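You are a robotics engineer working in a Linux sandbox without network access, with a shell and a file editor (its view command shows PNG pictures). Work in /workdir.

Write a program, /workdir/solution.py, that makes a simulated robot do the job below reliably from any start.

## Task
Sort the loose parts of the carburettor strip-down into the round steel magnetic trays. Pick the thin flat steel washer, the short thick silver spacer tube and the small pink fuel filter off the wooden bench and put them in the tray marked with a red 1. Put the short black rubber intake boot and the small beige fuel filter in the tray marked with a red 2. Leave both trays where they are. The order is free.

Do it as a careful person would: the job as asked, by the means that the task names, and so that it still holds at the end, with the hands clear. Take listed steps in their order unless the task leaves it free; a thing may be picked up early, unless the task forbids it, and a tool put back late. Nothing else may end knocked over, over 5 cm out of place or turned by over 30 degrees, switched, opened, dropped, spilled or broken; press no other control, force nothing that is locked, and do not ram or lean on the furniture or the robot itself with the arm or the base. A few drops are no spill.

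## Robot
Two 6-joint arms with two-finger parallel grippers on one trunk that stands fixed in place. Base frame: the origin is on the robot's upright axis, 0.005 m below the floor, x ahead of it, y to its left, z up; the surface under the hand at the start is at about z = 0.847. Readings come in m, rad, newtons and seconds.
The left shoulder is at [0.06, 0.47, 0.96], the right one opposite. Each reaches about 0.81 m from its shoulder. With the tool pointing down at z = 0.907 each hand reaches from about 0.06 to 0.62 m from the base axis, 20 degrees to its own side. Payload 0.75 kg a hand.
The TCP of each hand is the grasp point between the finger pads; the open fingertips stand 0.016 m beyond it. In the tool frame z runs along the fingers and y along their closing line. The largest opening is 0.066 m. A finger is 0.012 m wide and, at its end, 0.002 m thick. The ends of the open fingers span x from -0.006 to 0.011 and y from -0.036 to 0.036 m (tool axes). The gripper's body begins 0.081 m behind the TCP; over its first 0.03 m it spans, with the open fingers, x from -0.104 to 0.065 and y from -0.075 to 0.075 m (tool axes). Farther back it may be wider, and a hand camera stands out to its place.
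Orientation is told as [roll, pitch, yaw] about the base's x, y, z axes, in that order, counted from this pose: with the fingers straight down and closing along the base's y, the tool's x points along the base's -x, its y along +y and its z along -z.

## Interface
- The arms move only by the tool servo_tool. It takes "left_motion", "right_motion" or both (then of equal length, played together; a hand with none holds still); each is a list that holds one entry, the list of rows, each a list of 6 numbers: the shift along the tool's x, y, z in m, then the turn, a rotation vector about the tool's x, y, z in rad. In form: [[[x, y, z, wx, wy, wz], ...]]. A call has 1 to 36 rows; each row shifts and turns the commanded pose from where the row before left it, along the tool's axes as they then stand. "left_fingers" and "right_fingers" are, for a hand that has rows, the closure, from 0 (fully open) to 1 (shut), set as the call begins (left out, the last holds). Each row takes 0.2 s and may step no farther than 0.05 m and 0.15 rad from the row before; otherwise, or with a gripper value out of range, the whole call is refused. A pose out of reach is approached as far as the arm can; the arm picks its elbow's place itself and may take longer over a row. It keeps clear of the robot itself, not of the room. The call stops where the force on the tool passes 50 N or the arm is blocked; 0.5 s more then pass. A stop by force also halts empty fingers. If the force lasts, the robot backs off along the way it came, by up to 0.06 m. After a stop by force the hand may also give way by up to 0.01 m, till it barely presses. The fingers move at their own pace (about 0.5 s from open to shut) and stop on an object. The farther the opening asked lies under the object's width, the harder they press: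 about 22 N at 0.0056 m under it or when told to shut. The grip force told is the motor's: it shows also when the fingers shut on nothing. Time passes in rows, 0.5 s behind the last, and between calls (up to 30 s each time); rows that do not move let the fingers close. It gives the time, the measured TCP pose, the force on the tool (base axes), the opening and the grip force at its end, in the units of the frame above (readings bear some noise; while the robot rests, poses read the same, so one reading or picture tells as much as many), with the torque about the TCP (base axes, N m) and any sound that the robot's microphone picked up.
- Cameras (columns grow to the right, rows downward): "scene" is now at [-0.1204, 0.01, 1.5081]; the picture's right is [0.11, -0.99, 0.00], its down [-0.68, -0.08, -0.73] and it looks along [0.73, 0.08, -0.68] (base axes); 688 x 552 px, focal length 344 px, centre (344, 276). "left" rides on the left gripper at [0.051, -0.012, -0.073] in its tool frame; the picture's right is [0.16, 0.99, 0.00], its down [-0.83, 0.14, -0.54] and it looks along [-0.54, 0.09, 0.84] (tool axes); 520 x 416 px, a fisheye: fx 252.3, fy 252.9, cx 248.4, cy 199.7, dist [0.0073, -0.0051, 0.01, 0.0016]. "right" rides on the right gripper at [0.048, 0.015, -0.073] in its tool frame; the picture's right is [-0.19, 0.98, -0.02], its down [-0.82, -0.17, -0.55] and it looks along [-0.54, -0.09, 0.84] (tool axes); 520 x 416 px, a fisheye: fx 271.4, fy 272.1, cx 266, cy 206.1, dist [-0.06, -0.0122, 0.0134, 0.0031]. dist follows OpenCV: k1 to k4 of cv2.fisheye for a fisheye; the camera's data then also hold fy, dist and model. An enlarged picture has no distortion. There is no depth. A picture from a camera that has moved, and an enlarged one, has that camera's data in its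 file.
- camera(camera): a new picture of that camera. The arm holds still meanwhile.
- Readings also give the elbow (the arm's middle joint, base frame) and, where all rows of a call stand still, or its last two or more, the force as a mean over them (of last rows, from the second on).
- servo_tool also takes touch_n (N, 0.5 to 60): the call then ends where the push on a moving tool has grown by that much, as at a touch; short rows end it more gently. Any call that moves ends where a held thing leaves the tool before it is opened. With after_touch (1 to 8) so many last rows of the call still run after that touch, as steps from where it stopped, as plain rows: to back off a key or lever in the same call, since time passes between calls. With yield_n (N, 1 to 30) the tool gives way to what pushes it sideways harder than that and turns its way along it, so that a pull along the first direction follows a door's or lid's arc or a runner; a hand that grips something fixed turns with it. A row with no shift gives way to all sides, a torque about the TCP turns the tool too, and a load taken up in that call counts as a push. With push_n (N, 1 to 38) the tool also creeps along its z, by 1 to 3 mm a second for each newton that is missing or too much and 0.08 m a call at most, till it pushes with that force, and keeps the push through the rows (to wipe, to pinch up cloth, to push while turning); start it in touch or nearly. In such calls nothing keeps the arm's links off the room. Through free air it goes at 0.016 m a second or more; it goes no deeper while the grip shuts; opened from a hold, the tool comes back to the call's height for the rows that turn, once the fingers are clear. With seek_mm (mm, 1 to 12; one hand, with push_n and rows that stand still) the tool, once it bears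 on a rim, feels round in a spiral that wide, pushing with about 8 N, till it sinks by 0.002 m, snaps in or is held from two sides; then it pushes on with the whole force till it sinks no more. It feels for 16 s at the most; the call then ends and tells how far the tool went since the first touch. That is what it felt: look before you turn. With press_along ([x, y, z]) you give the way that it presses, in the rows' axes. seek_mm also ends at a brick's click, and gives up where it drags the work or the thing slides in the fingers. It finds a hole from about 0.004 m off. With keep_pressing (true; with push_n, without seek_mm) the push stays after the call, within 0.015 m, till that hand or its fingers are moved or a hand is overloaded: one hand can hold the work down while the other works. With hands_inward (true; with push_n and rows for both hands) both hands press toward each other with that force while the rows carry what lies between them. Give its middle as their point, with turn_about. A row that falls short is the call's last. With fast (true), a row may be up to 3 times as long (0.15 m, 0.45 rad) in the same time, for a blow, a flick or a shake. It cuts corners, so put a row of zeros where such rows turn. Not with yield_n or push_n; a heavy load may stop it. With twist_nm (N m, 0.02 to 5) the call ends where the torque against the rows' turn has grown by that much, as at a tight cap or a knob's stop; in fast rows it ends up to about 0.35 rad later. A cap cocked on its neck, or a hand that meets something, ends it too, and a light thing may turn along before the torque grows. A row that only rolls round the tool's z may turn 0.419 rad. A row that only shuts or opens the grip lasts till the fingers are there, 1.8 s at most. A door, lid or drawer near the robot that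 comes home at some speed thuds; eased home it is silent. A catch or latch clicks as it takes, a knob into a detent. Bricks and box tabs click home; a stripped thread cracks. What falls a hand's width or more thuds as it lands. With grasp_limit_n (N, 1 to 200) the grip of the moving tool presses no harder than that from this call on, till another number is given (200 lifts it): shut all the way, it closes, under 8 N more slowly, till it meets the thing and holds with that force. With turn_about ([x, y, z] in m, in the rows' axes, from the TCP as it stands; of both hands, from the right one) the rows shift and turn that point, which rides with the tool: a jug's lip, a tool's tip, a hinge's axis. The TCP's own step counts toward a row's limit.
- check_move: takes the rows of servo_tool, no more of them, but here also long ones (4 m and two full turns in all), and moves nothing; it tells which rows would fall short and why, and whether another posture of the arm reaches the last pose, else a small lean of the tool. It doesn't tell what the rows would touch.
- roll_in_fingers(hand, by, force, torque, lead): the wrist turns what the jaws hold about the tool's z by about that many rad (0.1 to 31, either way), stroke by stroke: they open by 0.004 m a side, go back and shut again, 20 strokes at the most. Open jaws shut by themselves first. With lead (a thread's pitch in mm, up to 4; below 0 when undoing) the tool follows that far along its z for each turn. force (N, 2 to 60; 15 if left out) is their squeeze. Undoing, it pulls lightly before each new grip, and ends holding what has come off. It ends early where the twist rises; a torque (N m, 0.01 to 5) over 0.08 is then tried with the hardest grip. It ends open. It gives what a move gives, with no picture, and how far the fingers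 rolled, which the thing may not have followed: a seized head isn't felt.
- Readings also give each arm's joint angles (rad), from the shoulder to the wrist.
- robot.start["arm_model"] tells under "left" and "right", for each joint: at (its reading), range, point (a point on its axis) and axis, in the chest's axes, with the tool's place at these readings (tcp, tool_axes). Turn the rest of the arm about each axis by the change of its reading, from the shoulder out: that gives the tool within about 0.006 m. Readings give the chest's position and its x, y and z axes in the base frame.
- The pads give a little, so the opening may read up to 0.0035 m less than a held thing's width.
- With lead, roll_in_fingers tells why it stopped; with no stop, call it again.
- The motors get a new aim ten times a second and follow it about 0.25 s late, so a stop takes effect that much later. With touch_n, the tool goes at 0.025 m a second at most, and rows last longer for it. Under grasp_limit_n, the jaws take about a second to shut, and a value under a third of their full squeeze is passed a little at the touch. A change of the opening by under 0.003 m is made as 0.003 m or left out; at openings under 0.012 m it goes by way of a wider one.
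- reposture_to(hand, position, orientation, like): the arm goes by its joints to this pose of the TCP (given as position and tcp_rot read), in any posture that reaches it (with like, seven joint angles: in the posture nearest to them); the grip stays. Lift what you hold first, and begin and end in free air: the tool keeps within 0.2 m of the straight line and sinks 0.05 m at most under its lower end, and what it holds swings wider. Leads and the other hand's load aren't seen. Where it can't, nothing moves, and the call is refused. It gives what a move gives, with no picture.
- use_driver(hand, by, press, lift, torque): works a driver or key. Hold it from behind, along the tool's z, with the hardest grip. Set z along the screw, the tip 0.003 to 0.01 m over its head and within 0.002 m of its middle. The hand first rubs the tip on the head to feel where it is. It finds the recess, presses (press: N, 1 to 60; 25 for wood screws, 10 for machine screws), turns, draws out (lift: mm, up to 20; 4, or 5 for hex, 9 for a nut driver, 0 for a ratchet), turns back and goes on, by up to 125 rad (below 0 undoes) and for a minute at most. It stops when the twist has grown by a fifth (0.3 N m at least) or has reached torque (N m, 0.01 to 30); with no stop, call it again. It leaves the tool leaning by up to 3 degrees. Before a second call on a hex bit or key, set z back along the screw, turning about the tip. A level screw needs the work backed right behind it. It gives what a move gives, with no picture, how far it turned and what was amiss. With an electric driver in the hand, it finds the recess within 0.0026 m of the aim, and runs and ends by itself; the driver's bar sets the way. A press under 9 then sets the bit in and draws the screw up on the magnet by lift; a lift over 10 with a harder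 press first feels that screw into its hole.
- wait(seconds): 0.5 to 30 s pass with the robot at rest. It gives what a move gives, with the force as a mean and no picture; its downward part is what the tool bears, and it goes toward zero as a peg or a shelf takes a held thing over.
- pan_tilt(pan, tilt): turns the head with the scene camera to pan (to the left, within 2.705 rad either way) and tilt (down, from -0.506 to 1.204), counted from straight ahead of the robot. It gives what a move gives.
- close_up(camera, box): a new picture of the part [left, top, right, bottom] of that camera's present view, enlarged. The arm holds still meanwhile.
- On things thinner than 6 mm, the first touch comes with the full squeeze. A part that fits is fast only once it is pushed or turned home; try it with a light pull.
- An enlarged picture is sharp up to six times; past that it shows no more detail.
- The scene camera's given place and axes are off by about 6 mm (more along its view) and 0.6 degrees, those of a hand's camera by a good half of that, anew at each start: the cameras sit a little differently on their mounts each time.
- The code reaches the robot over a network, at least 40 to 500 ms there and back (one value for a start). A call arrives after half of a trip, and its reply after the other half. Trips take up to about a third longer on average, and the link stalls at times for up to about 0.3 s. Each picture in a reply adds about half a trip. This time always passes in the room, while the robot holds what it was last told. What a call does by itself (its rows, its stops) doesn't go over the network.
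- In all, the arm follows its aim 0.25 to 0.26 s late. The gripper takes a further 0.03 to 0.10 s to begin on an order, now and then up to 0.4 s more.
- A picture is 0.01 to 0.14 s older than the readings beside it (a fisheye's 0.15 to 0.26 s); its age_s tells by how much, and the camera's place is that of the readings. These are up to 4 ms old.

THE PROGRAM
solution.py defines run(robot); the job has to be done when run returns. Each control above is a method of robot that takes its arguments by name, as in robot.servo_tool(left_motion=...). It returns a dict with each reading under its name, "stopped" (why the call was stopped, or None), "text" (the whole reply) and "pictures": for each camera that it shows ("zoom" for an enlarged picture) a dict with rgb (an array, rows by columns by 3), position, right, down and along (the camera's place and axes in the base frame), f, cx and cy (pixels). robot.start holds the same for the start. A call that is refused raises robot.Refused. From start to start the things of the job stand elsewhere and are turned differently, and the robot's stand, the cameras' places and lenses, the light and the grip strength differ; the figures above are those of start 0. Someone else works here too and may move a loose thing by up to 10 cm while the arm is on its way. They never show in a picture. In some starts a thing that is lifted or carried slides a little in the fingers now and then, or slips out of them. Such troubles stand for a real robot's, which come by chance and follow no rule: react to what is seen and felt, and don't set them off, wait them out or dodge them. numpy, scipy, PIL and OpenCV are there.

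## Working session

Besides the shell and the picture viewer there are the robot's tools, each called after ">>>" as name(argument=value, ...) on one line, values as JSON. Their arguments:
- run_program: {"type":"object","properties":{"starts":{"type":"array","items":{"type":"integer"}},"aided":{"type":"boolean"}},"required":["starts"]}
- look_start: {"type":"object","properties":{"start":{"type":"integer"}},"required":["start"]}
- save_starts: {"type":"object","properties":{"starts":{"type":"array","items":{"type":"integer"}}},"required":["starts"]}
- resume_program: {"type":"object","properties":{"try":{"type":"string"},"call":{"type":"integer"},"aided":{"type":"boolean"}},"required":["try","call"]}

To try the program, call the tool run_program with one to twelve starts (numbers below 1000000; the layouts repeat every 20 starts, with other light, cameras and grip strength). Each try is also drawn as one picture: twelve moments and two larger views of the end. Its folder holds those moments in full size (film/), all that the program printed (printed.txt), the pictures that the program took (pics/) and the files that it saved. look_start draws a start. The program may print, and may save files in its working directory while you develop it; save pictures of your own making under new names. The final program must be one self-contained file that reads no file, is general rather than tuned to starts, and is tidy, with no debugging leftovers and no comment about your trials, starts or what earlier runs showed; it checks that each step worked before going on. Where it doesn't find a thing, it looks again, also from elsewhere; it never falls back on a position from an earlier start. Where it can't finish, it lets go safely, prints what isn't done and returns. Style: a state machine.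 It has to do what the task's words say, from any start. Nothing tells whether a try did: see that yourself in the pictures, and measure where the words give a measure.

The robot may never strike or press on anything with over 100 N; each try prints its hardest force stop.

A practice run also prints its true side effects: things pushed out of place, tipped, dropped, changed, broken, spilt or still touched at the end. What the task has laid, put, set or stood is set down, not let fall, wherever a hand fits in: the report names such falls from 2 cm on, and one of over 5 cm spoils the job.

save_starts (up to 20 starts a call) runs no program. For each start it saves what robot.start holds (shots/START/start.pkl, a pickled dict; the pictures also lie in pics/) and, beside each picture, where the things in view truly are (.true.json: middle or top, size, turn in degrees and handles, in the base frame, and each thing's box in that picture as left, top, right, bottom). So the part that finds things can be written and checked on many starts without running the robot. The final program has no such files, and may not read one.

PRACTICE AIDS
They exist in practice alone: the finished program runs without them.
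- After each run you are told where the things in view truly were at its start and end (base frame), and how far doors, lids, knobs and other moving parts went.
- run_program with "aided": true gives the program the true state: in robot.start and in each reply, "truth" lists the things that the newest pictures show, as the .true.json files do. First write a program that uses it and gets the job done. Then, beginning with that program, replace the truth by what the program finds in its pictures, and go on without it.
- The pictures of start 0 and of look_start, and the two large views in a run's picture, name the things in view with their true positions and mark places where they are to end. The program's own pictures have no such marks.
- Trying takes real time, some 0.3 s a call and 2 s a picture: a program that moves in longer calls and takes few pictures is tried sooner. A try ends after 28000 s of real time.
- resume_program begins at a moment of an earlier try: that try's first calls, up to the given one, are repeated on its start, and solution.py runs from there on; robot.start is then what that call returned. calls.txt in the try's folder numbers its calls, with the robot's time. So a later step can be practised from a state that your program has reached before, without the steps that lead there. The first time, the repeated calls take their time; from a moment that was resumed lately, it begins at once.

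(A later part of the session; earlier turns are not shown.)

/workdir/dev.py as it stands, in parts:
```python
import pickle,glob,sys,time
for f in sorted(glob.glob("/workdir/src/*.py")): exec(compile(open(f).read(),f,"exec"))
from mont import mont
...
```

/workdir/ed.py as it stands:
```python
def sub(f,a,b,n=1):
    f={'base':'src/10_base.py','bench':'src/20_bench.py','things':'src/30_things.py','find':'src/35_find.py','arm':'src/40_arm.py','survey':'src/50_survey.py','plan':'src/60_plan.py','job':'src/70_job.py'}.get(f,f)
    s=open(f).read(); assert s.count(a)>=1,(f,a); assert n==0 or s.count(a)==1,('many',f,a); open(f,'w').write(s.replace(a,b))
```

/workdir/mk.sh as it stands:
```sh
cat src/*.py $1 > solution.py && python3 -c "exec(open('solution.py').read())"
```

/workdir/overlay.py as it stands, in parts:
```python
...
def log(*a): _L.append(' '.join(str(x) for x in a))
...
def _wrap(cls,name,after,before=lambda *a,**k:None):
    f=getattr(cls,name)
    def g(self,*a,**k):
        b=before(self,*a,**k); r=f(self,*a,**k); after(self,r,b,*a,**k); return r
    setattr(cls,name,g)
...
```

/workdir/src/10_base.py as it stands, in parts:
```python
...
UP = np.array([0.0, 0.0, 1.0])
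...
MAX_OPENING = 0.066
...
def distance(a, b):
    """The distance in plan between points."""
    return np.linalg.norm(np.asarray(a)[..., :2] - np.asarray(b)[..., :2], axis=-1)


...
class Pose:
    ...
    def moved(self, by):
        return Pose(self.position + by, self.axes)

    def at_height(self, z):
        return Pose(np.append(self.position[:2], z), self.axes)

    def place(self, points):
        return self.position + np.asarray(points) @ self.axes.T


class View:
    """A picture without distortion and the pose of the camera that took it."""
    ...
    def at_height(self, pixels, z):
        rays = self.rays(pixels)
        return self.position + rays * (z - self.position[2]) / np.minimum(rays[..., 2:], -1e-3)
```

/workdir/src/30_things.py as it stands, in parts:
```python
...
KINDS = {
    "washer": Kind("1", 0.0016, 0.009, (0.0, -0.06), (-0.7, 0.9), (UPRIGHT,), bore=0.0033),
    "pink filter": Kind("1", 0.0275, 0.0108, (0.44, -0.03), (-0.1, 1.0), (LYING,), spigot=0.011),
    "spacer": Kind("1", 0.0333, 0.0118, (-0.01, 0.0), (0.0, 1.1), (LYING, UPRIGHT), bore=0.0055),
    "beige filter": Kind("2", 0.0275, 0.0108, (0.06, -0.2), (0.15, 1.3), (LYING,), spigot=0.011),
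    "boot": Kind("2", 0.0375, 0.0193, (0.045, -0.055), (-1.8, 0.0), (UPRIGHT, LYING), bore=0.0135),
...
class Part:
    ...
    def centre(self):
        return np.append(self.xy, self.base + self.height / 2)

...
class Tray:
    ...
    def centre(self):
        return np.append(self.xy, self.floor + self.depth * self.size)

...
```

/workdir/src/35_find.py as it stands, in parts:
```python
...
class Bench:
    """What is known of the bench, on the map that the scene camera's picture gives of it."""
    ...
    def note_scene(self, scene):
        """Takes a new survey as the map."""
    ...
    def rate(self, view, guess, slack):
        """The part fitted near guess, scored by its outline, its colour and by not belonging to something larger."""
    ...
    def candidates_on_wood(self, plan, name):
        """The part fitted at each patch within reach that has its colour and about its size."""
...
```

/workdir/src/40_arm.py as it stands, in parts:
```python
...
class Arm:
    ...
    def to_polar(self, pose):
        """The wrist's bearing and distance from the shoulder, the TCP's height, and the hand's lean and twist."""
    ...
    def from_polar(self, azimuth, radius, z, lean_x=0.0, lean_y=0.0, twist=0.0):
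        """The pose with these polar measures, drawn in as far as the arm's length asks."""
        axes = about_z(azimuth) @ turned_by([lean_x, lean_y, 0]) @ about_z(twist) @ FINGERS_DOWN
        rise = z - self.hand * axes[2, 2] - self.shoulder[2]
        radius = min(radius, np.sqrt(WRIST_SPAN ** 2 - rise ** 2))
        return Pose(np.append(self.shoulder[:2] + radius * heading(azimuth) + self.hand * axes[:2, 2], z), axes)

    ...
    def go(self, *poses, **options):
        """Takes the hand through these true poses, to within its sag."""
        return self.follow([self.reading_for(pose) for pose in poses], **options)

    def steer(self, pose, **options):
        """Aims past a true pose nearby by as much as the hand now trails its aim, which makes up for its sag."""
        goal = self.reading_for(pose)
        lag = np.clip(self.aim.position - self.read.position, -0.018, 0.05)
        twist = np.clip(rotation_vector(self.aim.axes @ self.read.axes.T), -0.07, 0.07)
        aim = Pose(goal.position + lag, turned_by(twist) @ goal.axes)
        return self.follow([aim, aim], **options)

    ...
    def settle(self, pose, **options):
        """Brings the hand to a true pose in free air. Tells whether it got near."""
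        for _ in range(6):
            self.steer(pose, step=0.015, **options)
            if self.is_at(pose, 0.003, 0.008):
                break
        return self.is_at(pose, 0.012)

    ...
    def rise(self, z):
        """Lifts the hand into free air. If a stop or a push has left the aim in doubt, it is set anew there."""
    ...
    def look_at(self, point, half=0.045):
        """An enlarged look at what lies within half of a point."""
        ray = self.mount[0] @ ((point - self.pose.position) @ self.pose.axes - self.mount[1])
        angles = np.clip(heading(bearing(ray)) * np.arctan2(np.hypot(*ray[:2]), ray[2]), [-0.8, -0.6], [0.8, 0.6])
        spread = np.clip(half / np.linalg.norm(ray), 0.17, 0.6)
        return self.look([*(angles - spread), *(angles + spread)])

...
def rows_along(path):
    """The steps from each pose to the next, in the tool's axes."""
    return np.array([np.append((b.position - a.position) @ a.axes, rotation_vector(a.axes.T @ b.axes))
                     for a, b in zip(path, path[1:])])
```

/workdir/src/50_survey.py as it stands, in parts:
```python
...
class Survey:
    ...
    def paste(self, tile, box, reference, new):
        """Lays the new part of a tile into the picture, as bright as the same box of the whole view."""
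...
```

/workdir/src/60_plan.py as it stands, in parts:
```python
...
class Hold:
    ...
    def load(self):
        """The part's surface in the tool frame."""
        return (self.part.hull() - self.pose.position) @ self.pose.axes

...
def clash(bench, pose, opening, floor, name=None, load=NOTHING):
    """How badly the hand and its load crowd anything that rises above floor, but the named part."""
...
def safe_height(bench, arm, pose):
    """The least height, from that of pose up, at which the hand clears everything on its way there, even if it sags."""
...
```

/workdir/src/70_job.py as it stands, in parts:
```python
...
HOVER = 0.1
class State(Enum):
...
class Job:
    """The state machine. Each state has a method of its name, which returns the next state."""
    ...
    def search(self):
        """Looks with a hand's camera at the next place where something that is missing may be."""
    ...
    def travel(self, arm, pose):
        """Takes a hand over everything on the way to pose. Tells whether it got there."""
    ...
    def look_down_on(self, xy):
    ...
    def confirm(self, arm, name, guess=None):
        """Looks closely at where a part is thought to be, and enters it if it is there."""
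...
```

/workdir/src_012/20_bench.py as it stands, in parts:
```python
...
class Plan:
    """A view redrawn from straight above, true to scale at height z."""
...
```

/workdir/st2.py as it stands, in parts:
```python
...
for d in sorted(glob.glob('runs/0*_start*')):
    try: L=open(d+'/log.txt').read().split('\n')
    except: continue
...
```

```bash
cd /workdir && tail -60 runs/022_start10/calls.txt | cut -c1-60 | awk '{printf "%s | ", $0}'; echo; sed -n '/^class Bench/,$p' src/35_find.py
```

```text
179 378.8 s servo_tool | 180 380.9 s servo_tool | 181 382.7 s servo_tool | 182 384.8 s servo_tool | 183 386.6 s servo_tool | 184 388.6 s servo_tool | 185 390.6 s servo_tool | 186 392.4 s servo_tool | 187 393.9 s servo_tool | 188 395.3 s servo_tool | 189 397.7 s servo_tool | 190 400.3 s servo_tool | 191 402.4 s servo_tool | 192 404.6 s servo_tool | 193 405.9 s reposture_to | 194 409.2 s servo_tool | 195 409.7 s close_up | 196 411.6 s close_up | 197 417.5 s servo_tool | 198 419.7 s servo_tool | 199 420.2 s camera | 200 421.0 s close_up | 201 421.9 s close_up | 202 422.6 s close_up | 203 423.4 s close_up | 204 424.2 s close_up | 205 425.1 s close_up | 206 425.9 s close_up | 207 426.8 s close_up | 208 427.7 s close_up | 209 429.7 s servo_tool | 210 431.3 s servo_tool | 211 432.0 s camera | 212 432.9 s close_up | 213 433.7 s close_up | 214 434.5 s close_up | 215 436.4 s servo_tool | 216 438.0 s servo_tool | 217 438.6 s camera | 218 439.3 s close_up | 219 441.4 s servo_tool | 220 443.1 s servo_tool | 221 443.7 s camera | 222 448.8 s servo_tool | 223 451.2 s servo_tool | 224 454.5 s servo_tool | 225 456.7 s servo_tool | 226 457.3 s close_up | 227 464.6 s servo_tool | 228 468.5 s servo_tool | 229 471.8 s servo_tool | 230 473.5 s servo_tool | 231 474.1 s close_up | 232 476.0 s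 close_up | 233 479.8 s servo_tool | 234 481.2 s servo_tool | 235 481.7 s close_up | 236 483.8 s close_up | 237 485.5 s servo_tool | 238 487.6 s servo_tool | 
class Bench:
    """What is known of the bench, on the map that the scene camera's picture gives of it."""

    def __init__(self, scene, z, shoulders):
        self.scene, self.z, self.shoulders = scene, z, shoulders
        self.middle = scene.position[:2] + 0.7 * heading(bearing(scene.axes[2]))
        self.trays, self.parts, self.clutter = {}, {}, None
        self.doubtful, self.refuted = [], []

    @property
    def size(self):
        return np.median([tray.size for tray in self.trays.values()] or [1.0])

    def is_sorted(self, name):
        tray = self.trays.get(KINDS[name].tray)
        return name in self.parts and tray is not None and tray.holds(self.parts[name].xy)

    def note_trays(self, view, centre, half):
        """Enters the trays in view. A known one goes by where it stood before, since parts may cover its digit."""
        for tray in find_trays(view, centre, half, self.z):
            former = [digit for digit, known in self.trays.items() if distance(known.xy, tray.xy) < 0.11]
            digit = former[0] if former else read_digit(view, tray)
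            if former or digit and digit not in self.trays:
                self.trays[digit] = tray

    def note_scene(self, scene):
        """Takes a new survey as the map."""
        self.scene, self.doubtful = scene, []
        self.note_trays(scene, self.middle, 0.7)
        floors = [Plan(scene, tray.xy, 0.04, tray.floor, 0.002).colour for tray in self.trays.values()]
        if floors:
            scene.remove_cast(np.median(floors, axis=(0, 1, 2))[1:])
        plan = Plan(scene, self.middle, 0.65, self.z, 0.0015)
        for name in KINDS:
            self.note_part(plan, name)
        self.clutter = Clutter(plan, [*self.trays.values(), *self.parts.values()])

    def note_part(self, plan, name):
        """Enters a part from a survey. This sees poorly into trays: a part has left one only if it shows on once bare wood."""
        known = self.parts.pop(name, None)
        if known and known.base > self.z:
            part = convincing(each for each in self.candidates_on_wood(plan, name) if self.clutter.is_bare(each.centre)) or known
        else:
            part = known and self.confirm(plan.view, known)
        if not part:
            candidates = likeliest(self.candidates_on_wood(plan, name))
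            part = convincing(candidates)
            self.doubtful += [] if part else candidates
        if part:
            self.parts[name] = part

    def refute(self, name):
        """Notes that a part is not where it was thought to be."""
        self.refuted.append(self.parts.pop(name))

    def rescale(self, factor, point, to):
        """Scales the whole map about a point and moves that point to another."""
        def mapped(place):
            return (to + factor * (np.resize(place, 3) - point))[:len(place)]

        self.z = mapped([0, 0, self.z])[2]
        for things in (self.trays, self.parts):
            for key, thing in things.items():
                things[key] = replace(thing, xy=mapped(thing.xy), base=mapped([0, 0, thing.base])[2], size=factor * thing.size)
        plan = self.clutter.plan
        plan.corner, plan.cell, plan.z = mapped(plan.corner), factor * plan.cell, self.z
        self.scene.position = mapped(self.scene.position)

    def rate(self, view, guess, slack):
        """The part fitted near guess, scored by its outline, its colour and by not belonging to something larger."""
        on_steel = guess.base > self.z
        part = fit_part(view, replace(guess, size=self.size), slack, STEEL_ON_STEEL if on_steel and guess.flat else 1)
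        around = Plan(view, part.xy, 0.06, part.base, 0.0012)
        own = around.covered_by([part], 0)
        if not (own & around.valid).any():
            return replace(part, score=0)
        shade, *tint = body_colour(view, part)
        gloom = 0.3 * (view is not self.scene) + 0.4 * on_steel
        misfit = colour_misfit(KINDS[part.name], np.array(tint), shade - np.median(around.colour[around.valid, 0]), gloom)
        known = [*self.trays.values(), *(other for other in self.parts.values() if other.name != part.name)]
        foreign = around.not_wood() & ~around.covered_by(known, 0.004)
        attached = ndimage.binary_propagation(own, mask=own | foreign) & ~around.covered_by([part], 0.004)
        return replace(part, score=part.score - 0.1 * misfit - 0.25 * min(1, 3 * attached.sum() / own.sum()))

    def confirm(self, view, part):
        """The part as view shows it at about this place, or None. A faint outline will do just where a clear one lay."""
        seen = self.rate(view, part, 0.012)
        unmoved = distance(seen.xy, part.xy) < 0.004 and (part.upright or abs(wrapped(seen.yaw - part.yaw, np.pi)) < 0.2)
        if unmoved and seen.score > FAINT and not part.flat:
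            seen = replace(seen, score=max(seen.score, part.score))
        return convincing([seen])

    def may_be(self, part):
        """False where another part lies, or where a hand has twice looked for this one in vain."""
        taken = any(distance(other.xy, part.xy) < 0.015 for other in self.parts.values() if other.name != part.name and not other.flat)
        return not taken and sum(other.name == part.name and distance(other.xy, part.xy) < 0.01 for other in self.refuted) < 2

    def candidates_on_wood(self, plan, name):
        """The part fitted at each patch within reach that has its colour and about its size."""
        kind = KINDS[name]
        alike = np.exp(-colour_misfit(kind, blur(plan.colour, 1)[..., 1:], blur(plan.against_wood[1], 1))) * plan.valid
        beyond = np.hypot(kind.radius, kind.length / 2) + np.array([0.003, 0.011])
        patches = ring_mean(alike, plan.cell, 0, kind.radius) - ring_mean(np.maximum(alike, plan.not_wood()), plan.cell, *beyond)
        patches *= np.min([distance(plan.points, shoulder) for shoulder in self.shoulders], axis=0) < 0.85
        patches *= ~plan.covered_by(self.trays.values(), 0.002)
        for (col, row), upright in product(peaks(patches, 8, 0.12)[:24 // len(kind.stances)], kind.stances):
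            guess = Part(name, np.zeros(2), self.z, upright)
            xy = plan.view.at_height(plan.view.project(plan.points[row, col]), guess.centre[2])[:2]
            part = self.rate(plan.view, replace(guess, xy=xy), 0.004 + kind.length / 2)
            if self.may_be(part):
                yield part

    def candidates_in(self, tray, view, name):
        spots = tray.xy + np.vstack([[0, 0], 0.034 * heading(np.arange(8) * np.pi / 4)])
        for xy, upright in product(spots, KINDS[name].stances):
            part = self.rate(view, Part(name, xy, tray.floor, upright), 0.018)
            if distance(part.xy, tray.xy) < 0.8 * tray.radius and self.may_be(part):
                yield part
```

```bash
cd /workdir && ls runs/022_start10/pics | grep png | tail -28 | tr '\n' ' '; python3 - <<'E'
import glob
from PIL import Image
F=sorted(glob.glob('runs/022_start10/pics/*.png'))
sel=F[-28:-23]+F[-5:]
print(sel)
W=Image.new('RGB',(5*300,600))
for i,f in enumerate(sel): W.paste(Image.open(f).resize((300,300)),(i%5*300,i//5*300))
W.save('v/a.png')
E
```

```text
196_zoom.png 197_zoom.png 202_zoom.png 203_zoom.png 232_zoom.png 233_zoom.png 236_scene.png 237_zoom.png 238_zoom.png 239_zoom.png 240_zoom.png 241_zoom.png 242_zoom.png 243_zoom.png 244_zoom.png 245_zoom.png 248_scene.png 249_zoom.png 250_zoom.png 251_zoom.png 254_scene.png 255_zoom.png 258_scene.png 263_zoom.png 269_zoom.png 270_zoom.png 273_zoom.png 274_zoom.png ['runs/022_start10/pics/196_zoom.png', 'runs/022_start10/pics/197_zoom.png', 'runs/022_start10/pics/202_zoom.png', 'runs/022_start10/pics/203_zoom.png', 'runs/022_start10/pics/232_zoom.png', 'runs/022_start10/pics/263_zoom.png', 'runs/022_start10/pics/269_zoom.png', 'runs/022_start10/pics/270_zoom.png', 'runs/022_start10/pics/273_zoom.png', 'runs/022_start10/pics/274_zoom.png']
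```

View /workdir/v/a.png

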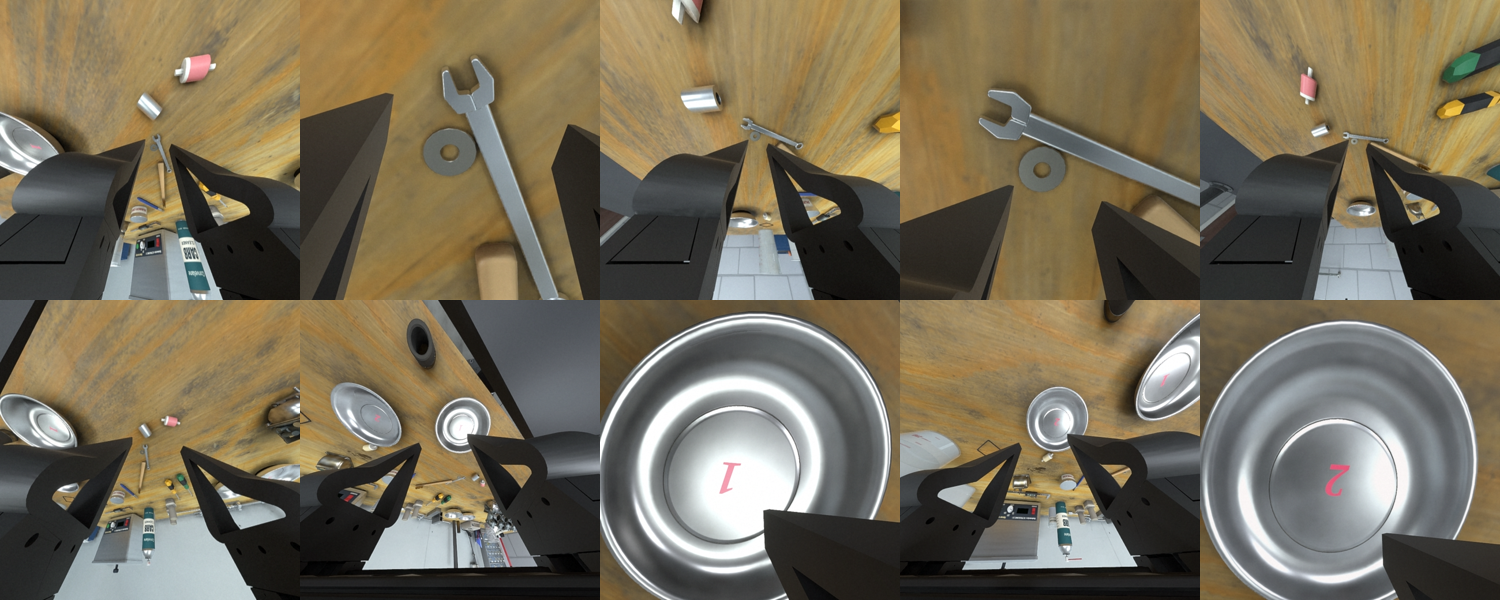

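```bash
cd /workdir && python3 - <<'E'
from PIL import Image
d='runs/022_start10/pics/'
W=Image.new('RGB',(3*400,400))
W.paste(Image.open(d+'233_zoom.png').resize((400,400)),(0,0))
W.paste(Image.open(d+'232_zoom.png').crop((200,180,340,320)).resize((400,400),Image.BICUBIC),(400,0))
W.paste(Image.open(d+'263_zoom.png').crop((180,190,320,330)).resize((400,400),Image.BICUBIC),(800,0))
W.save('v/a.png')
E
sed -n '1,/^class Clutter/p' src/35_find.py | grep -v '^$' | head -90
```

```text
SURE, FAINT = 0.48, 0.33
STEEL_ON_STEEL = (1, 1.5, 5.5)
DIGIT_STROKES = {
    "1": [(-2.9, 5.8), (2, 8.3), (-1.1, -7.3), (-5.1, -7.3), (2.7, -7.3)],
    "2": [(-4.2, 4.8), (-3.3, 7.2), (0, 8.4), (3, 7.2), (3.5, 4.2), (1.6, 0.5), (-5.8, -7.3), (2.9, -7)],
    "3": [(-3, 6.5), (0, 8.5), (3.5, 7), (3, 3.5), (-1, 1), (3, -1), (3, -5), (-1, -8), (-5, -6.5)],
    "4": [(1, -8), (3.5, 8), (-6, -3), (5, -3)],
}
def read_digit(view, tray):
    """The red digit on a tray's floor, or None. The strokes are in mm."""
    plan = Plan(view, tray.xy, 0.05, tray.floor, 0.0007)
    red = plan.colour[..., 1] + plan.colour[..., 2] / 2
    red = np.clip(red - np.median(red), 0, None) * plan.valid
    painted = cv2.matchTemplate(red ** 2, np.ones((40, 40), np.float32), cv2.TM_CCORR) > 2
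    matches = []
    for digit, stroke in DIGIT_STROKES.items():
        for angle in np.radians(np.arange(0, 360, 8)):
            corners = 20 + stroke @ about_z(angle)[:2, :2] * 0.001 * tray.size / plan.cell
            drawn = cv2.polylines(np.zeros((160, 160), np.float32), [np.int32(4 * corners)], False, 1, 15)
            drawn = blur(cv2.resize(drawn, (40, 40), interpolation=cv2.INTER_AREA), 1)
            matches.append((np.max(cv2.matchTemplate(red, drawn, cv2.TM_CCOEFF_NORMED) * painted), digit))
    fit, digit = max(matches)
    return digit if fit > 0.84 else None
def ring_mean(image, cell, inner, outer):
    """The mean over the ring between these radii about each cell."""
    reach = int(outer / cell) + 1
    radius = np.hypot(*np.mgrid[-reach:reach + 1, -reach:reach + 1]) * cell
    ring = (inner <= radius) & (radius <= outer)
    return cv2.filter2D(image.astype(np.float32), -1, ring / ring.sum())
def find_trays(view, centre, half, z):
    """The round steel trays on the bench around centre."""
    plan = Plan(view, centre, half, z + 0.025, 0.004)
    grey = np.clip(plan.against_wood[0], 0, 1) * plan.valid
    steel = ring_mean(grey, plan.cell, 0, 0.06) - ring_mean(grey, plan.cell, 0.085, 0.105)
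    trays = [fit_tray(view, Tray(plan.place(cell), z), 0.025, np.linspace(0.85, 1.15, 11)) for cell in peaks(steel, 15, 0.4)]
    return [tray for tray in trays if tray.score > 0.6]
def colour_misfit(kind, tint, shade, gloom=0.0):
    """About 1 where a colour stops looking like this kind of part, which a shadow may darken by gloom."""
    allowed = 0.11 + 0.3 * np.abs(kind.tint)
    darkest, lightest = kind.shades
    off_shade = shade - np.clip(shade, darkest - gloom, lightest)
    return np.sum(((tint - kind.tint) / allowed) ** 2, axis=-1) + (off_shade / 0.12) ** 2
def convincing(parts):
    """The best of these candidates if it is good enough, else None."""
    part = best_of(parts)
    return part if part and part.score > SURE else None
def likeliest(parts):
    return sorted((part for part in parts if part.score > FAINT), key=lambda part: -part.score)[:3]
class Clutter:
```

View /workdir/v/a.png

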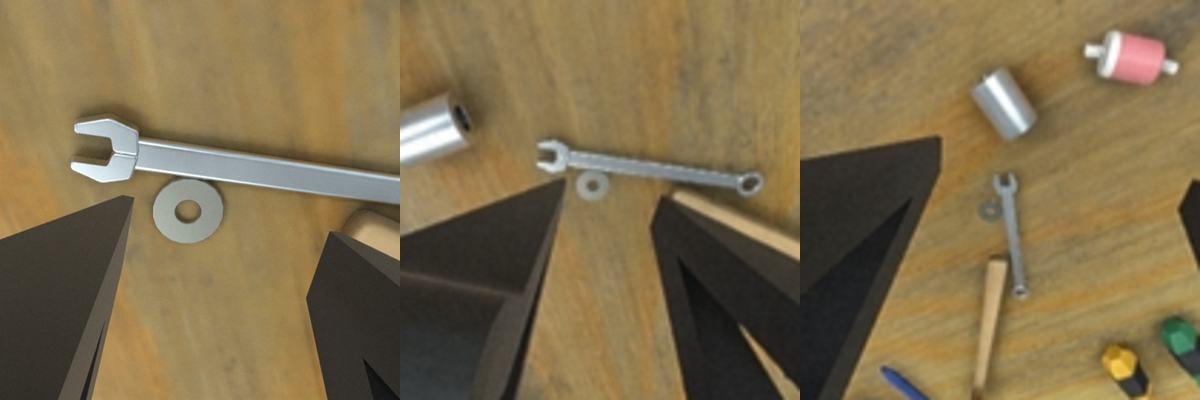

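```bash
cd /workdir && nproc && sed -n '/^class Edges/,$p' src/30_things.py | grep -v '^$' && sed -n '/^class View/,/def of/p' src/10_base.py && ls runs/*/scene1.pkl | wc -l
```

```text
2
class Edges:
    """The edges in the part of a view around a point, seen square on."""
    def __init__(self, view, centre, half, cell, gain=1):
        along = centre - view.position
        distance = np.linalg.norm(along)
        along = along / distance
        right = np.cross(view.axes[1], along)
        right /= np.linalg.norm(right)
        axes = np.array([right, np.cross(along, right), along])
        middle = int(half / cell)
        lens = np.array([[distance / cell, 0, middle], [0, distance / cell, middle], [0, 0, 1]])
        warp = lens @ axes @ np.linalg.inv(view.lens @ view.axes)
        size = (2 * middle + 1,) * 2
        rgb = cv2.warpPerspective(view.rgb, warp, size, flags=cv2.INTER_CUBIC)
        valid = cv2.erode(cv2.warpPerspective(view.valid, warp, size, flags=cv2.INTER_NEAREST), np.ones((7, 7), np.uint8))
        self.view, self.cell = View(rgb, lens, axes, view.position, valid), cell
        down, across = np.gradient(blur(colours(rgb), 0.8) * np.float32(gain), axis=(0, 1))
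        self.tensor = np.stack([(a * b).sum(axis=-1) * valid for a, b in ((across, across), (across, down), (down, down))])
    @staticmethod
    def strength(tensor, direction):
        """From 0 to 1: how clear an edge there is that runs in this direction."""
        xx, xy, yy = tensor
        c, s = np.cos(direction), np.sin(direction)
        along = c * c * xx + 2 * c * s * xy + s * s * yy
        contrast = np.maximum(np.sqrt(np.maximum(xx + yy - 5 * along, 0)) - 0.008, 0)
        return contrast / (contrast + 0.025)
    def trace(self, thing):
        points, steps = thing.outline(self.view.position)
        pixels = self.view.project(points)
        steps = self.view.project(points + steps / 2) - self.view.project(points - steps / 2)
        lengths = np.linalg.norm(steps, axis=1)
        return pixels, np.arctan2(steps[:, 1], steps[:, 0]), lengths / lengths.sum()
    def support(self, thing):
        """The share of a thing's outline that lies on edges."""
        pixels, directions, weights = self.trace(thing)
        return weights @ self.strength([sample(layer, pixels) for layer in self.tensor], directions)
    def search(self, variants, slack):
        """The best few of these variants of a thing, each slid by up to slack to where it fits."""
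        maps = np.stack([blur(cv2.dilate(self.strength(self.tensor, k * np.pi / 12), np.ones((3, 3))), 1) for k in range(12)])
        shifts = 2 * np.arange(-int(slack / self.cell / 2), int(slack / self.cell / 2) + 1)
        last, found = maps.shape[1] - 1, []
        for thing in variants:
            pixels, directions, weights = self.trace(thing)
            x, y = np.rint(pixels).astype(int).T[:, :, None, None]
            layer = np.rint(directions * 12 / np.pi).astype(int)[:, None, None] % 12
            scores = np.tensordot(weights, maps[layer, np.clip(y + shifts[:, None], 0, last), np.clip(x + shifts, 0, last)], 1)
            row, col = np.unravel_index(scores.argmax(), scores.shape)
            pixel = self.view.project(thing.centre) + (shifts[col], shifts[row])
            found.append(replace(thing, xy=self.view.at_height(pixel, thing.centre[2])[:2], score=scores.max()))
        return sorted(found, key=lambda thing: -thing.score)[:3]
    def refine(self, thing, **steps):
        """The thing with its place and the named measures adjusted to the edges."""
        def changed(by):
            measures = {name: getattr(thing, name) + step * amount for (name, step), amount in zip(steps.items(), by[2:])}
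            return replace(thing, xy=thing.xy + 2 * self.cell * by[:2], **measures)
        def cost(by):
            trial = changed(by)
            return 3 * max(0, abs(trial.size - thing.size) - 0.05) - self.support(trial)
        count = 2 + len(steps)
        best = minimize(cost, np.zeros(count), method="Nelder-Mead",
                        options={"initial_simplex": np.eye(count + 1, count, -1), "xatol": 0.05, "fatol": 0.002})
        return replace(changed(best.x), score=-best.fun)
def sample(image, pixels):
    return ndimage.map_coordinates(image, [pixels[..., 1], pixels[..., 0]], order=1)
def best_of(things):
    return max(things, key=lambda thing: thing.score, default=None)
def fit_part(view, guess, slack, gain):
    """The pose near guess in which the part's outline suits the view best."""
    edges = Edges(view, guess.centre, slack + 0.04, 0.0005, gain)
    yaws = [0.0] if guess.upright else np.radians(np.arange(0, 180, 9))
    variants = [replace(guess, yaw=yaw) for yaw in yaws]
    steps = {"size": 0.04} if guess.upright else {"size": 0.04, "yaw": 0.08}
    return best_of(edges.refine(part, **steps) for part in edges.search(variants, slack))
def fit_tray(view, guess, slack, sizes):
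    edges = Edges(view, guess.centre, slack + 0.11, 0.0008)
    variants = [replace(guess, size=size) for size in sizes]
    return best_of(edges.refine(tray, size=0.015, depth=0.002) for tray in edges.search(variants, slack))
def body_colour(view, part):
    """The median colour of the side of a part that faces up and to the camera."""
    toward = view.position - part.centre
    toward = toward / np.linalg.norm(toward) + UP
    toward -= part.axis * (toward @ part.axis)
    toward /= np.linalg.norm(toward)
    side = np.cross(part.axis, toward)
    if part.upright:
        wall = (part.radius + part.size * KINDS[part.name].bore) / 2
        points = arc(part.centre + UP * part.height / 2, side, toward, wall, 24)[0]
    else:
        ring = arc(part.centre, side, toward, part.radius, 11, np.pi)[0][3:8]
        points = np.concatenate([ring + part.axis * part.length * along for along in np.linspace(-0.25, 0.25, 5)])
    pixels = view.project(points)
    return np.median(colours(np.stack([sample(view.rgb[..., k], pixels) for k in range(3)], axis=-1)), axis=0)
def peaks(image, spacing, least):
    """The cells (column, row) of an image's local maxima, highest first."""
    rows, cols = np.nonzero((image == ndimage.maximum_filter(image, 2 * spacing + 1)) & (image > least))
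    kept = []
    for k in np.argsort(-image[rows, cols]):
        if all(np.hypot(cols[k] - col, rows[k] - row) > spacing for col, row in kept):
            kept.append((cols[k], rows[k]))
    return kept
class View:
    """A picture without distortion and the pose of the camera that took it."""

    def __init__(self, rgb, lens, axes, position, valid=None):
        self.rgb, self.lens, self.axes, self.position = rgb, lens, axes, position
        self.valid = np.ones(rgb.shape[:2], np.uint8) if valid is None else valid

    @classmethod
    def of(cls, picture):
35
```

```bash
cd /workdir && cat > t26.py <<'E'
import glob,pickle,re,sys
src=''.join(open(f).read() for f in sorted(glob.glob('src/*.py')))
src=src.replace("        return replace(part, score=part.score - 0.1 * misfit -","        REC.append((part.name,part.xy,part.score-0.1*misfit,min(1,3*attached.sum()/own.sum())))\n        return replace(part, score=part.score - 0.1 * misfit -")
REC=[]; exec(src)
from multiprocessing import Pool
def one(f):
    d=f[:-11]; L=open(d+'/log.txt').read()
    z=float(re.search(r'measure -> CHOOSE z([\d.]+)',L).group(1))
    m=pickle.load(open(f,'rb'))['mosaic']; rgb=cv2.imdecode(m[0],1)
    v=View(rgb,m[1],m[2],m[3],cv2.resize(m[4],rgb.shape[1::-1],interpolation=cv2.INTER_NEAREST))
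    B=Bench(v,z,[np.array([.06,.47,.96]),np.array([.06,-.47,.96])]); REC.clear(); B.note_scene(v)
    return d[5:],{k:p.xy for k,p in B.parts.items()},list(REC)
F={f.split('_start')[1].split('/')[0]:f for f in sorted(glob.glob('runs/*/scene1.pkl'))}
with Pool(2) as p: R=p.map(one,list(F.values()))
pickle.dump(R,open('t26.pkl','wb'))
for name in KINDS:
    T=[];Fa=[]
    for d,P,rec in R:
        c=[r for r in rec if r[0]==name]
        t=[r for r in c if name in P and distance(r[1],P[name])<0.02]
        s=d.split('start')[1]
        if t: b=max(t,key=lambda r:r[2]); T.append((b[2],b[3],s))
        else: T.append((0,0,s))
        Fa+=[(r[2],r[3],s) for r in c if not any(distance(r[1],xy)<0.02 for xy in P.values())]
    f=lambda X:' '.join(f'{a:.2f}/{b:.1f}({s})' for a,b,s in X)
    print(name,'\n true low',f(sorted(T)[:6]),'\n true att',f([t for t in T if t[1]>0.15]),'\n false',f(sorted(Fa)[::-1][:8]))
E
time python3 t26.py
```

```text
washer 
 true low 0.00/0.0(27) 0.00/0.0(7) 0.59/0.0(0) 0.65/0.0(36) 0.67/0.0(2) 0.67/0.0(19) 
 true att  
 false 0.67/1.0(13) 0.60/1.0(3) 0.59/1.0(7) 0.59/1.0(27) 0.59/1.0(15) 0.57/1.0(36) 0.57/1.0(36) 0.56/1.0(31)
pink filter 
 true low 0.53/0.0(12) 0.54/0.0(11) 0.54/0.0(0) 0.54/0.0(31) 0.56/0.0(14) 0.58/0.0(32) 
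 true att  
 false 0.08/0.0(25) 0.05/0.0(25) -0.07/0.0(25) -0.08/0.0(25) -0.66/0.7(6) -1.03/0.6(31)
spacer 
 true low 0.55/0.0(14) 0.62/0.0(0) 0.62/0.0(2) 0.63/0.0(16) 0.63/0.0(11) 0.63/0.0(6) 
 true att  
 false 0.60/1.0(12) 0.54/1.0(32) 0.54/1.0(10) 0.53/1.0(1) 0.52/1.0(14) 0.52/1.0(12) 0.52/1.0(17) 0.52/1.0(9)
beige filter 
 true low 0.57/0.0(11) 0.59/0.0(4) 0.63/0.0(12) 0.64/0.0(27) 0.64/0.0(31) 0.64/0.0(16) 
 true att  
 false 0.44/0.3(8) 0.41/0.6(13) 0.40/1.0(4) 0.40/0.6(3) 0.39/0.5(6) 0.38/1.0(13) 0.38/0.4(36) 0.36/0.7(31)
boot 
 true low 0.70/0.0(19) 0.73/0.0(13) 0.74/0.0(6) 0.74/0.0(2) 0.75/0.0(25) 0.75/0.0(18) 
 true att  
 false 0.50/1.0(18) 0.46/1.0(27) 0.46/1.0(27) 0.45/1.0(19) 0.45/1.0(17) 0.44/0.3(17) 0.44/0.0(16) 0.43/0.0(7)
real	1m43.486s
user	3m17.008s
sys	0m4.331s
```

```bash
cd /workdir && rm -rf src_012 && cp -r src src_020 && python3 - <<'E'
from ed import sub
sub('arm','''    def path(self, aims, step):
        """Poses a row apart that swing about the shoulder from the last aim through these."""
        path = [self.aim]
        for aim in aims:
            start, end = self.to_polar(path[-1]), self.to_polar(aim)
            coarse = [self.from_polar(*polar) for polar in np.linspace(start, end, 7)]
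            strides = np.linalg.norm(rows_along(coarse).reshape(-1, 2, 3), axis=-1) / [step, 0.13]
            count = int(6 * strides.max()) + 1
            path += [self.from_polar(*polar) for polar in np.linspace(start, end, count + 1)[1:]]
        return path
''','''    def path(self, poses, step):
        """Poses a step apart at most that swing about the shoulder through these."""
        path = poses[:1]
        for pose in poses[1:]:
            start, end = self.to_polar(path[-1]), self.to_polar(pose)
            coarse = [self.from_polar(*polar) for polar in np.linspace(start, end, 7)]
            strides = np.linalg.norm(rows_along(coarse).reshape(-1, 2, 3), axis=-1) / [step, 0.13]
            count = int(6 * strides.max()) + 1
            path += [self.from_polar(*polar) for polar in np.linspace(start, end, count + 1)[1:]]
        return path
''')
sub('arm','path = self.path(aims, step)','path = self.path([self.aim, *aims], step)')
sub('arm','''    def is_at(self''','''    def glide(self, poses):
        """Steers through these true poses, keeping to their heights. Tells whether nothing stopped the hand."""
        for pose in poses:
            for _ in range(3):
                if self.steer(pose, step=0.02):
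                    return False
                if -0.003 < self.pose.position[2] - pose.position[2] < 0.006:
                    break
        return True

    def is_at(self''')
sub('plan','''def safe_height(bench, arm, pose):
    """The least height, from that of pose up, at which the hand clears everything on its way there, even if it sags."""
    for z in pose.position[2] + np.arange(0, 0.17, 0.02):
        start, end = (arm.to_polar(each.at_height(z - arm.sag)) for each in (arm.pose, pose))
        way = [arm.from_polar(*polar) for polar in np.linspace(start, end, 20)]
        if max(clash(bench, each, MAX_OPENING, bench.z, load=arm.load) for each in way) < 1:
            break
    return z
''','''def low_way(bench, arm, pose, opening, margin):
    """Poses a short step apart that lead to pose at its height, but ramp up to clear anything on the way by margin."""
    step, choices = 0.015, np.arange(0, 0.165, 0.005)
    level = arm.path([arm.pose.at_height(pose.position[2]), pose], step)
    lifts = [next((lift for lift in choices if clash(bench, each.moved((lift - margin) * UP), opening, bench.z, load=arm.load) < 1),
                  choices[-1]) for each in level]
    apart = np.abs(np.arange(len(level))[:, None] - np.arange(len(level)))
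    return [each.moved(lift * UP) for each, lift in zip(level, np.max(lifts - step * np.maximum(apart - 1, 0), axis=1))]
''')
sub('job','''        z = min(safe_height(self.bench, arm, pose), self.top - 0.03)
        arm.go(arm.pose.at_height(max(z, arm.pose.position[2])), pose.at_height(z), pose, pose, step=0.02 if len(arm.load) else 0.03)
''','''        z = min(max(each.position[2] for each in low_way(self.bench, arm, pose, MAX_OPENING, arm.sag)), self.top - 0.03)
        arm.go(arm.pose.at_height(max(z, arm.pose.position[2])), pose.at_height(z), pose, pose)
''')
sub('job','"""Takes a hand over everything','"""Takes an empty hand over everything')
sub('job','''            if self.travel(arm, pose) and not arm.slipped:
''','''            if arm.glide(low_way(self.bench, arm, pose, arm.opening, 0.009)):
''')
sub('job','"""Takes the held part to pose. Tells','"""Takes the held part to pose, low enough for a slip to do no harm. Tells')
sub('job','''        return self.bench.z + 0.05 + self.place.arm.sag + self.place.pose.position[2] - self.place.part.base
''','''        rim = self.bench.trays[KINDS[self.place.part.name].tray].centre[2]
        return rim + 0.013 + self.place.pose.position[2] - self.place.part.base
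''')
sub('job','''                        arm.rise(bench.z + HOVER)
                        return State.CARRY''','''                        return State.CARRY''')
sub('job','arm.settle(place.pose.moved(0.035 * UP))','arm.settle(place.pose.moved(0.03 * UP))')
E
cat >> overlay.py <<'E'
_E=[]
_wrap(Arm,'steer',lambda a,r,b,pose,**k:_E.append((a.pose.position[2]-pose.position[2],pose)))
def _glide(a,r,b,poses):
    e=[x*1e3 for x,p in _E if p is not poses[0]] or [0]; zs=[p.position[2]*1e3 for p in poses]
    log('  glide',r,len(poses),'lift',np.int32(np.array(zs)-min(zs)),'first',np.array([x*1e3 for x,p in _E if p is poses[0]]),'err',np.int32(np.rint(e)))
_wrap(Arm,'glide',_glide,lambda a,p:_E.clear())
E
cat > exp6.py <<'E'


_fin=Job.finish
def _finish(j):
    B=j.bench; plan=Plan(B.scene,B.middle,0.65,B.z,0.0015); out=[]
    for name in ('washer','spacer'):
        for c in sorted(B.candidates_on_wood(plan,name),key=lambda p:-p.score)[:3]:
            if c.score<0.25 or min(distance(c.xy,s) for s in B.shoulders)>0.7: continue
            arm,view=j.look_down_on(c.xy)
            if view:
                v=arm.look_at(c.centre); B.confirm(v,c); q=B.rate(v,c,0.012)
                log('  FALSE',len(_V)-1,name,f'{c.score:.2f}->{q.score:.2f} d{distance(q.xy,c.xy)*1e3:.0f}')
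    return _fin(j)
Job.finish=_finish
E
sh mk.sh "overlay.py exp6.py"
```

```text
(no output)
```

>>> run_program(starts=[27,13,12,17])

```text
start 27: the program ran to its end; ended at 371 s after 325 calls; force stops 0; side effects: none; picture: runs/023_start27/film.png
truly, at the start (base frame, m): steel washer middle [0.326, 0.366, 0.834], turned 49.0 degrees; magnetic tray 1 top [0.352, 0.223, 0.843], turned -1.0 degrees; intake boot middle [0.363, 0.048, 0.85], turned -130.0 degrees; magnetic tray 2 top [0.487, -0.052, 0.843], turned 11.0 degrees; spacer middle [0.451, 0.32, 0.844], turned -108.0 degrees; fuel filter middle [0.525, 0.378, 0.843], turned 101.0 degrees; fuel filter middle [0.384, -0.11, 0.843], turned -75.0 degrees; measuring jug middle [0.655, -0.33, 0.898], turned -158.0 degrees; magnetic tray middle [0.352, 0.223, 0.85], turned -1.0 degrees; jet spanner middle [0.572, 0.272, 0.835], turned -25.0 degrees
truly, at the end (base frame, m): steel washer middle [0.333, 0.238, 0.844], turned 27.0 degrees; magnetic tray 1 top [0.352, 0.222, 0.843], turned 0.0 degrees; intake boot middle [0.507, -0.064, 0.861], turned -130.0 degrees; magnetic tray 2 top [0.486, -0.053, 0.843], turned 11.0 degrees; spacer middle [0.368, 0.251, 0.855], turned 152.0 degrees; fuel filter middle [0.347, 0.208, 0.853], turned 154.0 degrees; fuel filter middle [0.471, -0.044, 0.853], turned -123.0 degrees; jet spanner middle [0.572, 0.272, 0.835], turned -25.0 degrees; magnetic tray middle [0.352, 0.222, 0.85], turned 0.0 degrees; brass brush middle [0.613, 0.21, 0.843], turned 42.0 degrees; cross-head screwdriver middle [0.768, 0.382, 0.845], turned -173.0 degrees; flat screwdriver middle [0.78, 0.322, 0.845], turned -178.0 degrees; grease brush middle [0.701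, 0.126, 0.837], turned 2.0 degrees; spray button middle [0.872, 0.176, 1.019], slid to -0.0 (shut 0.0, open 0.003); float bowl middle [0.55, 0.638, 0.849], turned -79.0 degrees
truly, parts that move: choke lever turns from 0 (shut) to 72 (open) degrees: -0 at the start, -0 to -0 on the way, -0 at the end; throttle lever turns from 0 (shut) to 55 (open) degrees: -0 at the start, -0 to -0 on the way, -0 at the end; fourth drain screw turns from 0 (shut) to 360 (open) degrees: -0 at the start, -0 to -0 on the way, -0 at the end; third drain screw turns from 0 (shut) to 360 (open) degrees: 0 at the start, 0 to 0 on the way, 0 at the end; spray button slides from 0 (shut) to 3 (open) mm: -0 at the start, -0 to -0 on the way, -0 at the end
grasp washe -> CHOOSE

start 13: the program ran to its end; ended at 403 s after 310 calls; force stops 0; side effects: none; picture: runs/023_start13/film.png
truly, at the start (base frame, m): steel washer middle [0.197, 0.826, 0.944], turned -112.0 degrees; magnetic tray 1 top [0.329, 0.617, 0.956], turned -39.0 degrees; intake boot middle [0.523, 0.518, 0.964], turned -103.0 degrees; magnetic tray 2 top [0.549, 0.726, 0.956], turned -38.0 degrees; spacer middle [0.252, 0.802, 0.956], turned 160.0 degrees; fuel filter middle [0.251, 0.953, 0.955], turned -30.0 degrees; fuel filter middle [0.661, 0.656, 0.955], turned -84.0 degrees; magnetic tray middle [0.329, 0.617, 0.963], turned -39.0 degrees
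truly, at the end (base frame, m): steel washer middle [0.345, 0.627, 0.957], turned -152.0 degrees; magnetic tray 1 top [0.329, 0.618, 0.956], turned -39.0 degrees; intake boot middle [0.535, 0.721, 0.976], turned -67.0 degrees; magnetic tray 2 top [0.55, 0.727, 0.956], turned -38.0 degrees; spacer middle [0.336, 0.596, 0.968], turned 162.0 degrees; fuel filter middle [0.319, 0.635, 0.967], turned -139.0 degrees; fuel filter middle [0.567, 0.737, 0.967], turned -65.0 degrees; jet spanner middle [0.383, 0.968, 0.946], turned -3.0 degrees; brass brush middle [0.507, 0.895, 0.955], turned 45.0 degrees; cross-head screwdriver middle [0.439, 1.156, 0.957], turned -125.0 degrees; flat screwdriver middle [0.498, 1.121, 0.957], turned -130.0 degrees; magnetic tray middle [0.329, 0.618, 0.963], turned -39.0 degrees; grease brush middle [0.604, 0.905, 0.949], turned 50.0 degrees; magnetic tray middle [0.55, 0.727, 0.961], turned -38.0 degrees; float bowl middle [0.057, 1.168, 0.962], turned -31.0 degrees; carb cleaner can middle [0.67, 1.05, 1.043], turned 5.0 degrees
truly, parts that move: spray button slides from 0 (shut) to 3 (open) mm: -0 at the start, -0 to -0 on the way, -0 at the end; fourth drain screw turns from 0 (shut) to 360 (open) degrees: 0 at the start, 0 to 0 on the way, 0 at the end; caliper slider slides from 0 (shut) to 157 (open) mm: 62.8 at the start, 62.8 to 62.8 on the way, 62.8 at the end

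start 12: the program ran to its end; ended at 491 s after 391 calls; force stops 0; side effects: none; picture: runs/023_start12/film.png
truly, at the start (base frame, m): magnetic tray 1 top [0.46, 0.012, 0.939], turned -109.0 degrees; intake boot middle [0.546, -0.198, 0.947], turned 155.0 degrees; magnetic tray 2 top [0.69, -0.13, 0.939], turned -88.0 degrees; spacer middle [0.474, 0.203, 0.94], turned 168.0 degrees; fuel filter middle [0.723, 0.188, 0.939], turned -68.0 degrees; fuel filter middle [0.671, -0.271, 0.939], turned -16.0 degrees; magnetic tray middle [0.46, 0.012, 0.946], turned -109.0 degrees
truly, at the end (base frame, m): steel washer middle [0.447, 0.029, 0.94], turned 107.0 degrees; magnetic tray 1 top [0.46, 0.014, 0.939], turned -110.0 degrees; intake boot middle [0.681, -0.164, 0.959], turned 153.0 degrees; magnetic tray 2 top [0.692, -0.138, 0.939], turned -88.0 degrees; spacer middle [0.438, 0.002, 0.951], turned 146.0 degrees; fuel filter middle [0.467, 0.028, 0.95], turned -55.0 degrees; fuel filter middle [0.681, -0.122, 0.95], turned 28.0 degrees; float bowl middle [0.704, 0.524, 0.945], turned -80.0 degrees; float bowl middle [0.691, 0.6, 0.945], turned -80.0 degrees; choke lever middle [0.705, 0.653, 1.004], turned to -0.0 degrees (shut 0.0, open 72.0); float bowl middle [0.677, 0.677, 0.945], turned -80.0 degrees
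truly, parts that move: choke lever turns from 0 (shut) to 72 (open) degrees: -0 at the start, -0 to -0 on the way, -0 at the end; second drain screw turns from 0 (shut) to 360 (open) degrees: -0 at the start, -0 to -0 on the way, -0 at the end; third drain screw turns from 0 (shut) to 360 (open) degrees: 0 at the start, 0 to 0 on the way, 0 at the end; fourth drain screw turns from 0 (shut) to 360 (open) degrees: 0 at the start, 0 to 0 on the way, 0 at the end; caliper slider slides from 0 (shut) to 155 (open) mm: 62.1 at the start, 62.1 to 62.1 on the way, 62.1 at the end
  holding False 140.1 0.0289 8.5; grasp pink  -> CHOOSE;   holding False 158.1 0.0299 9.7; grasp pink  -> CHOOSE;   holding False 177.2 0.0286 8.0; grasp pink  -> CHOOSE

start 17: the program ran to its end; ended at 366 s after 307 calls; force stops 0; side effects: none; picture: runs/023_start17/film.png
truly, at the start (base frame, m): magnetic tray 1 top [0.41, -0.03, 0.879], turned 138.0 degrees; intake boot middle [0.532, -0.287, 0.886], turned 157.0 degrees; magnetic tray 2 top [0.696, -0.182, 0.879], turned -6.0 degrees; spacer middle [0.53, 0.107, 0.88], turned 115.0 degrees; fuel filter middle [0.598, 0.205, 0.879], turned 88.0 degrees; fuel filter middle [0.493, -0.186, 0.879], turned 88.0 degrees; magnetic tray middle [0.41, -0.03, 0.886], turned 138.0 degrees; float bowl middle [0.577, 0.704, 0.885], turned -77.0 degrees; float bowl middle [0.593, 0.634, 0.885], turned -77.0 degrees; choke lever middle [0.62, 0.613, 0.939], turned to -0.0 degrees (shut 0.0, open 72.0); top cover middle [0.666, 0.725, 0.968], turned -77.0 degrees; carburettor bank middle [0.649, 0.61, 0.92], turned -77.0 degrees; float bowl middle [0.609, 0.564, 0.885], turned -77.0 degrees; throttle lever middle [0.667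, 0.612, 0.965], turned to -0.0 degrees (shut 0.0, open 55.0); top cover middle [0.682, 0.655, 0.968], turned -77.0 degrees; top cover middle [0.698, 0.584, 0.968], turned -77.0 degrees
truly, at the end (base frame, m): magnetic tray 1 top [0.408, -0.025, 0.879], turned 139.0 degrees; intake boot middle [0.683, -0.16, 0.897], turned 161.0 degrees; magnetic tray 2 top [0.695, -0.182, 0.879], turned -6.0 degrees; spacer middle [0.425, -0.023, 0.89], turned 111.0 degrees; fuel filter middle [0.39, -0.035, 0.889], turned 123.0 degrees; fuel filter middle [0.705, -0.197, 0.889], turned 22.0 degrees; choke lever middle [0.62, 0.613, 0.939], turned to -0.0 degrees (shut 0.0, open 72.0); float bowl middle [0.609, 0.564, 0.885], turned -77.0 degrees; float bowl middle [0.625, 0.494, 0.885], turned -77.0 degrees; float bowl middle [0.593, 0.634, 0.885], turned -77.0 degrees; throttle lever middle [0.667, 0.612, 0.965], turned to -0.0 degrees (shut 0.0, open 55.0); carburettor bank middle [0.649, 0.61, 0.92], turned -77.0 degrees; top cover middle [0.698, 0.584, 0.968], turned -77.0 degrees; float bowl middle [0.577, 0.704, 0.885], turned -77.0 degrees; top cover middle [0.682, 0.655, 0.968], turned -77.0 degrees; top cover middle [0.666, 0.725, 0.968], turned -77.0 degrees
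truly, parts that move: choke lever turns from 0 (shut) to 72 (open) degrees: -0 at the start, -0 to -0 on the way, -0 at the end; throttle lever turns from 0 (shut) to 55 (open) degrees: -0 at the start, -0 to -0 on the way, -0 at the end; third drain screw turns from 0 (shut) to 360 (open) degrees: 0 at the start, 0 to 0 on the way, 0 at the end; fourth drain screw turns from 0 (shut) to 360 (open) degrees: 0 at the start, 0 to 0 on the way, 0 at the end; second drain screw turns from 0 (shut) to 360 (open) degrees: -0 at the start, -0 to -0 on the way, -0 at the end; first drain screw turns from 0 (shut) to 360 (open) degrees: 0 at the start, 0 to 0 on the way, 0 at the end; caliper slider slides from 0 (shut) to 144 (open) mm: 57.5 at the start, 57.5 to 57.5 on the way, 57.5 at the end
```

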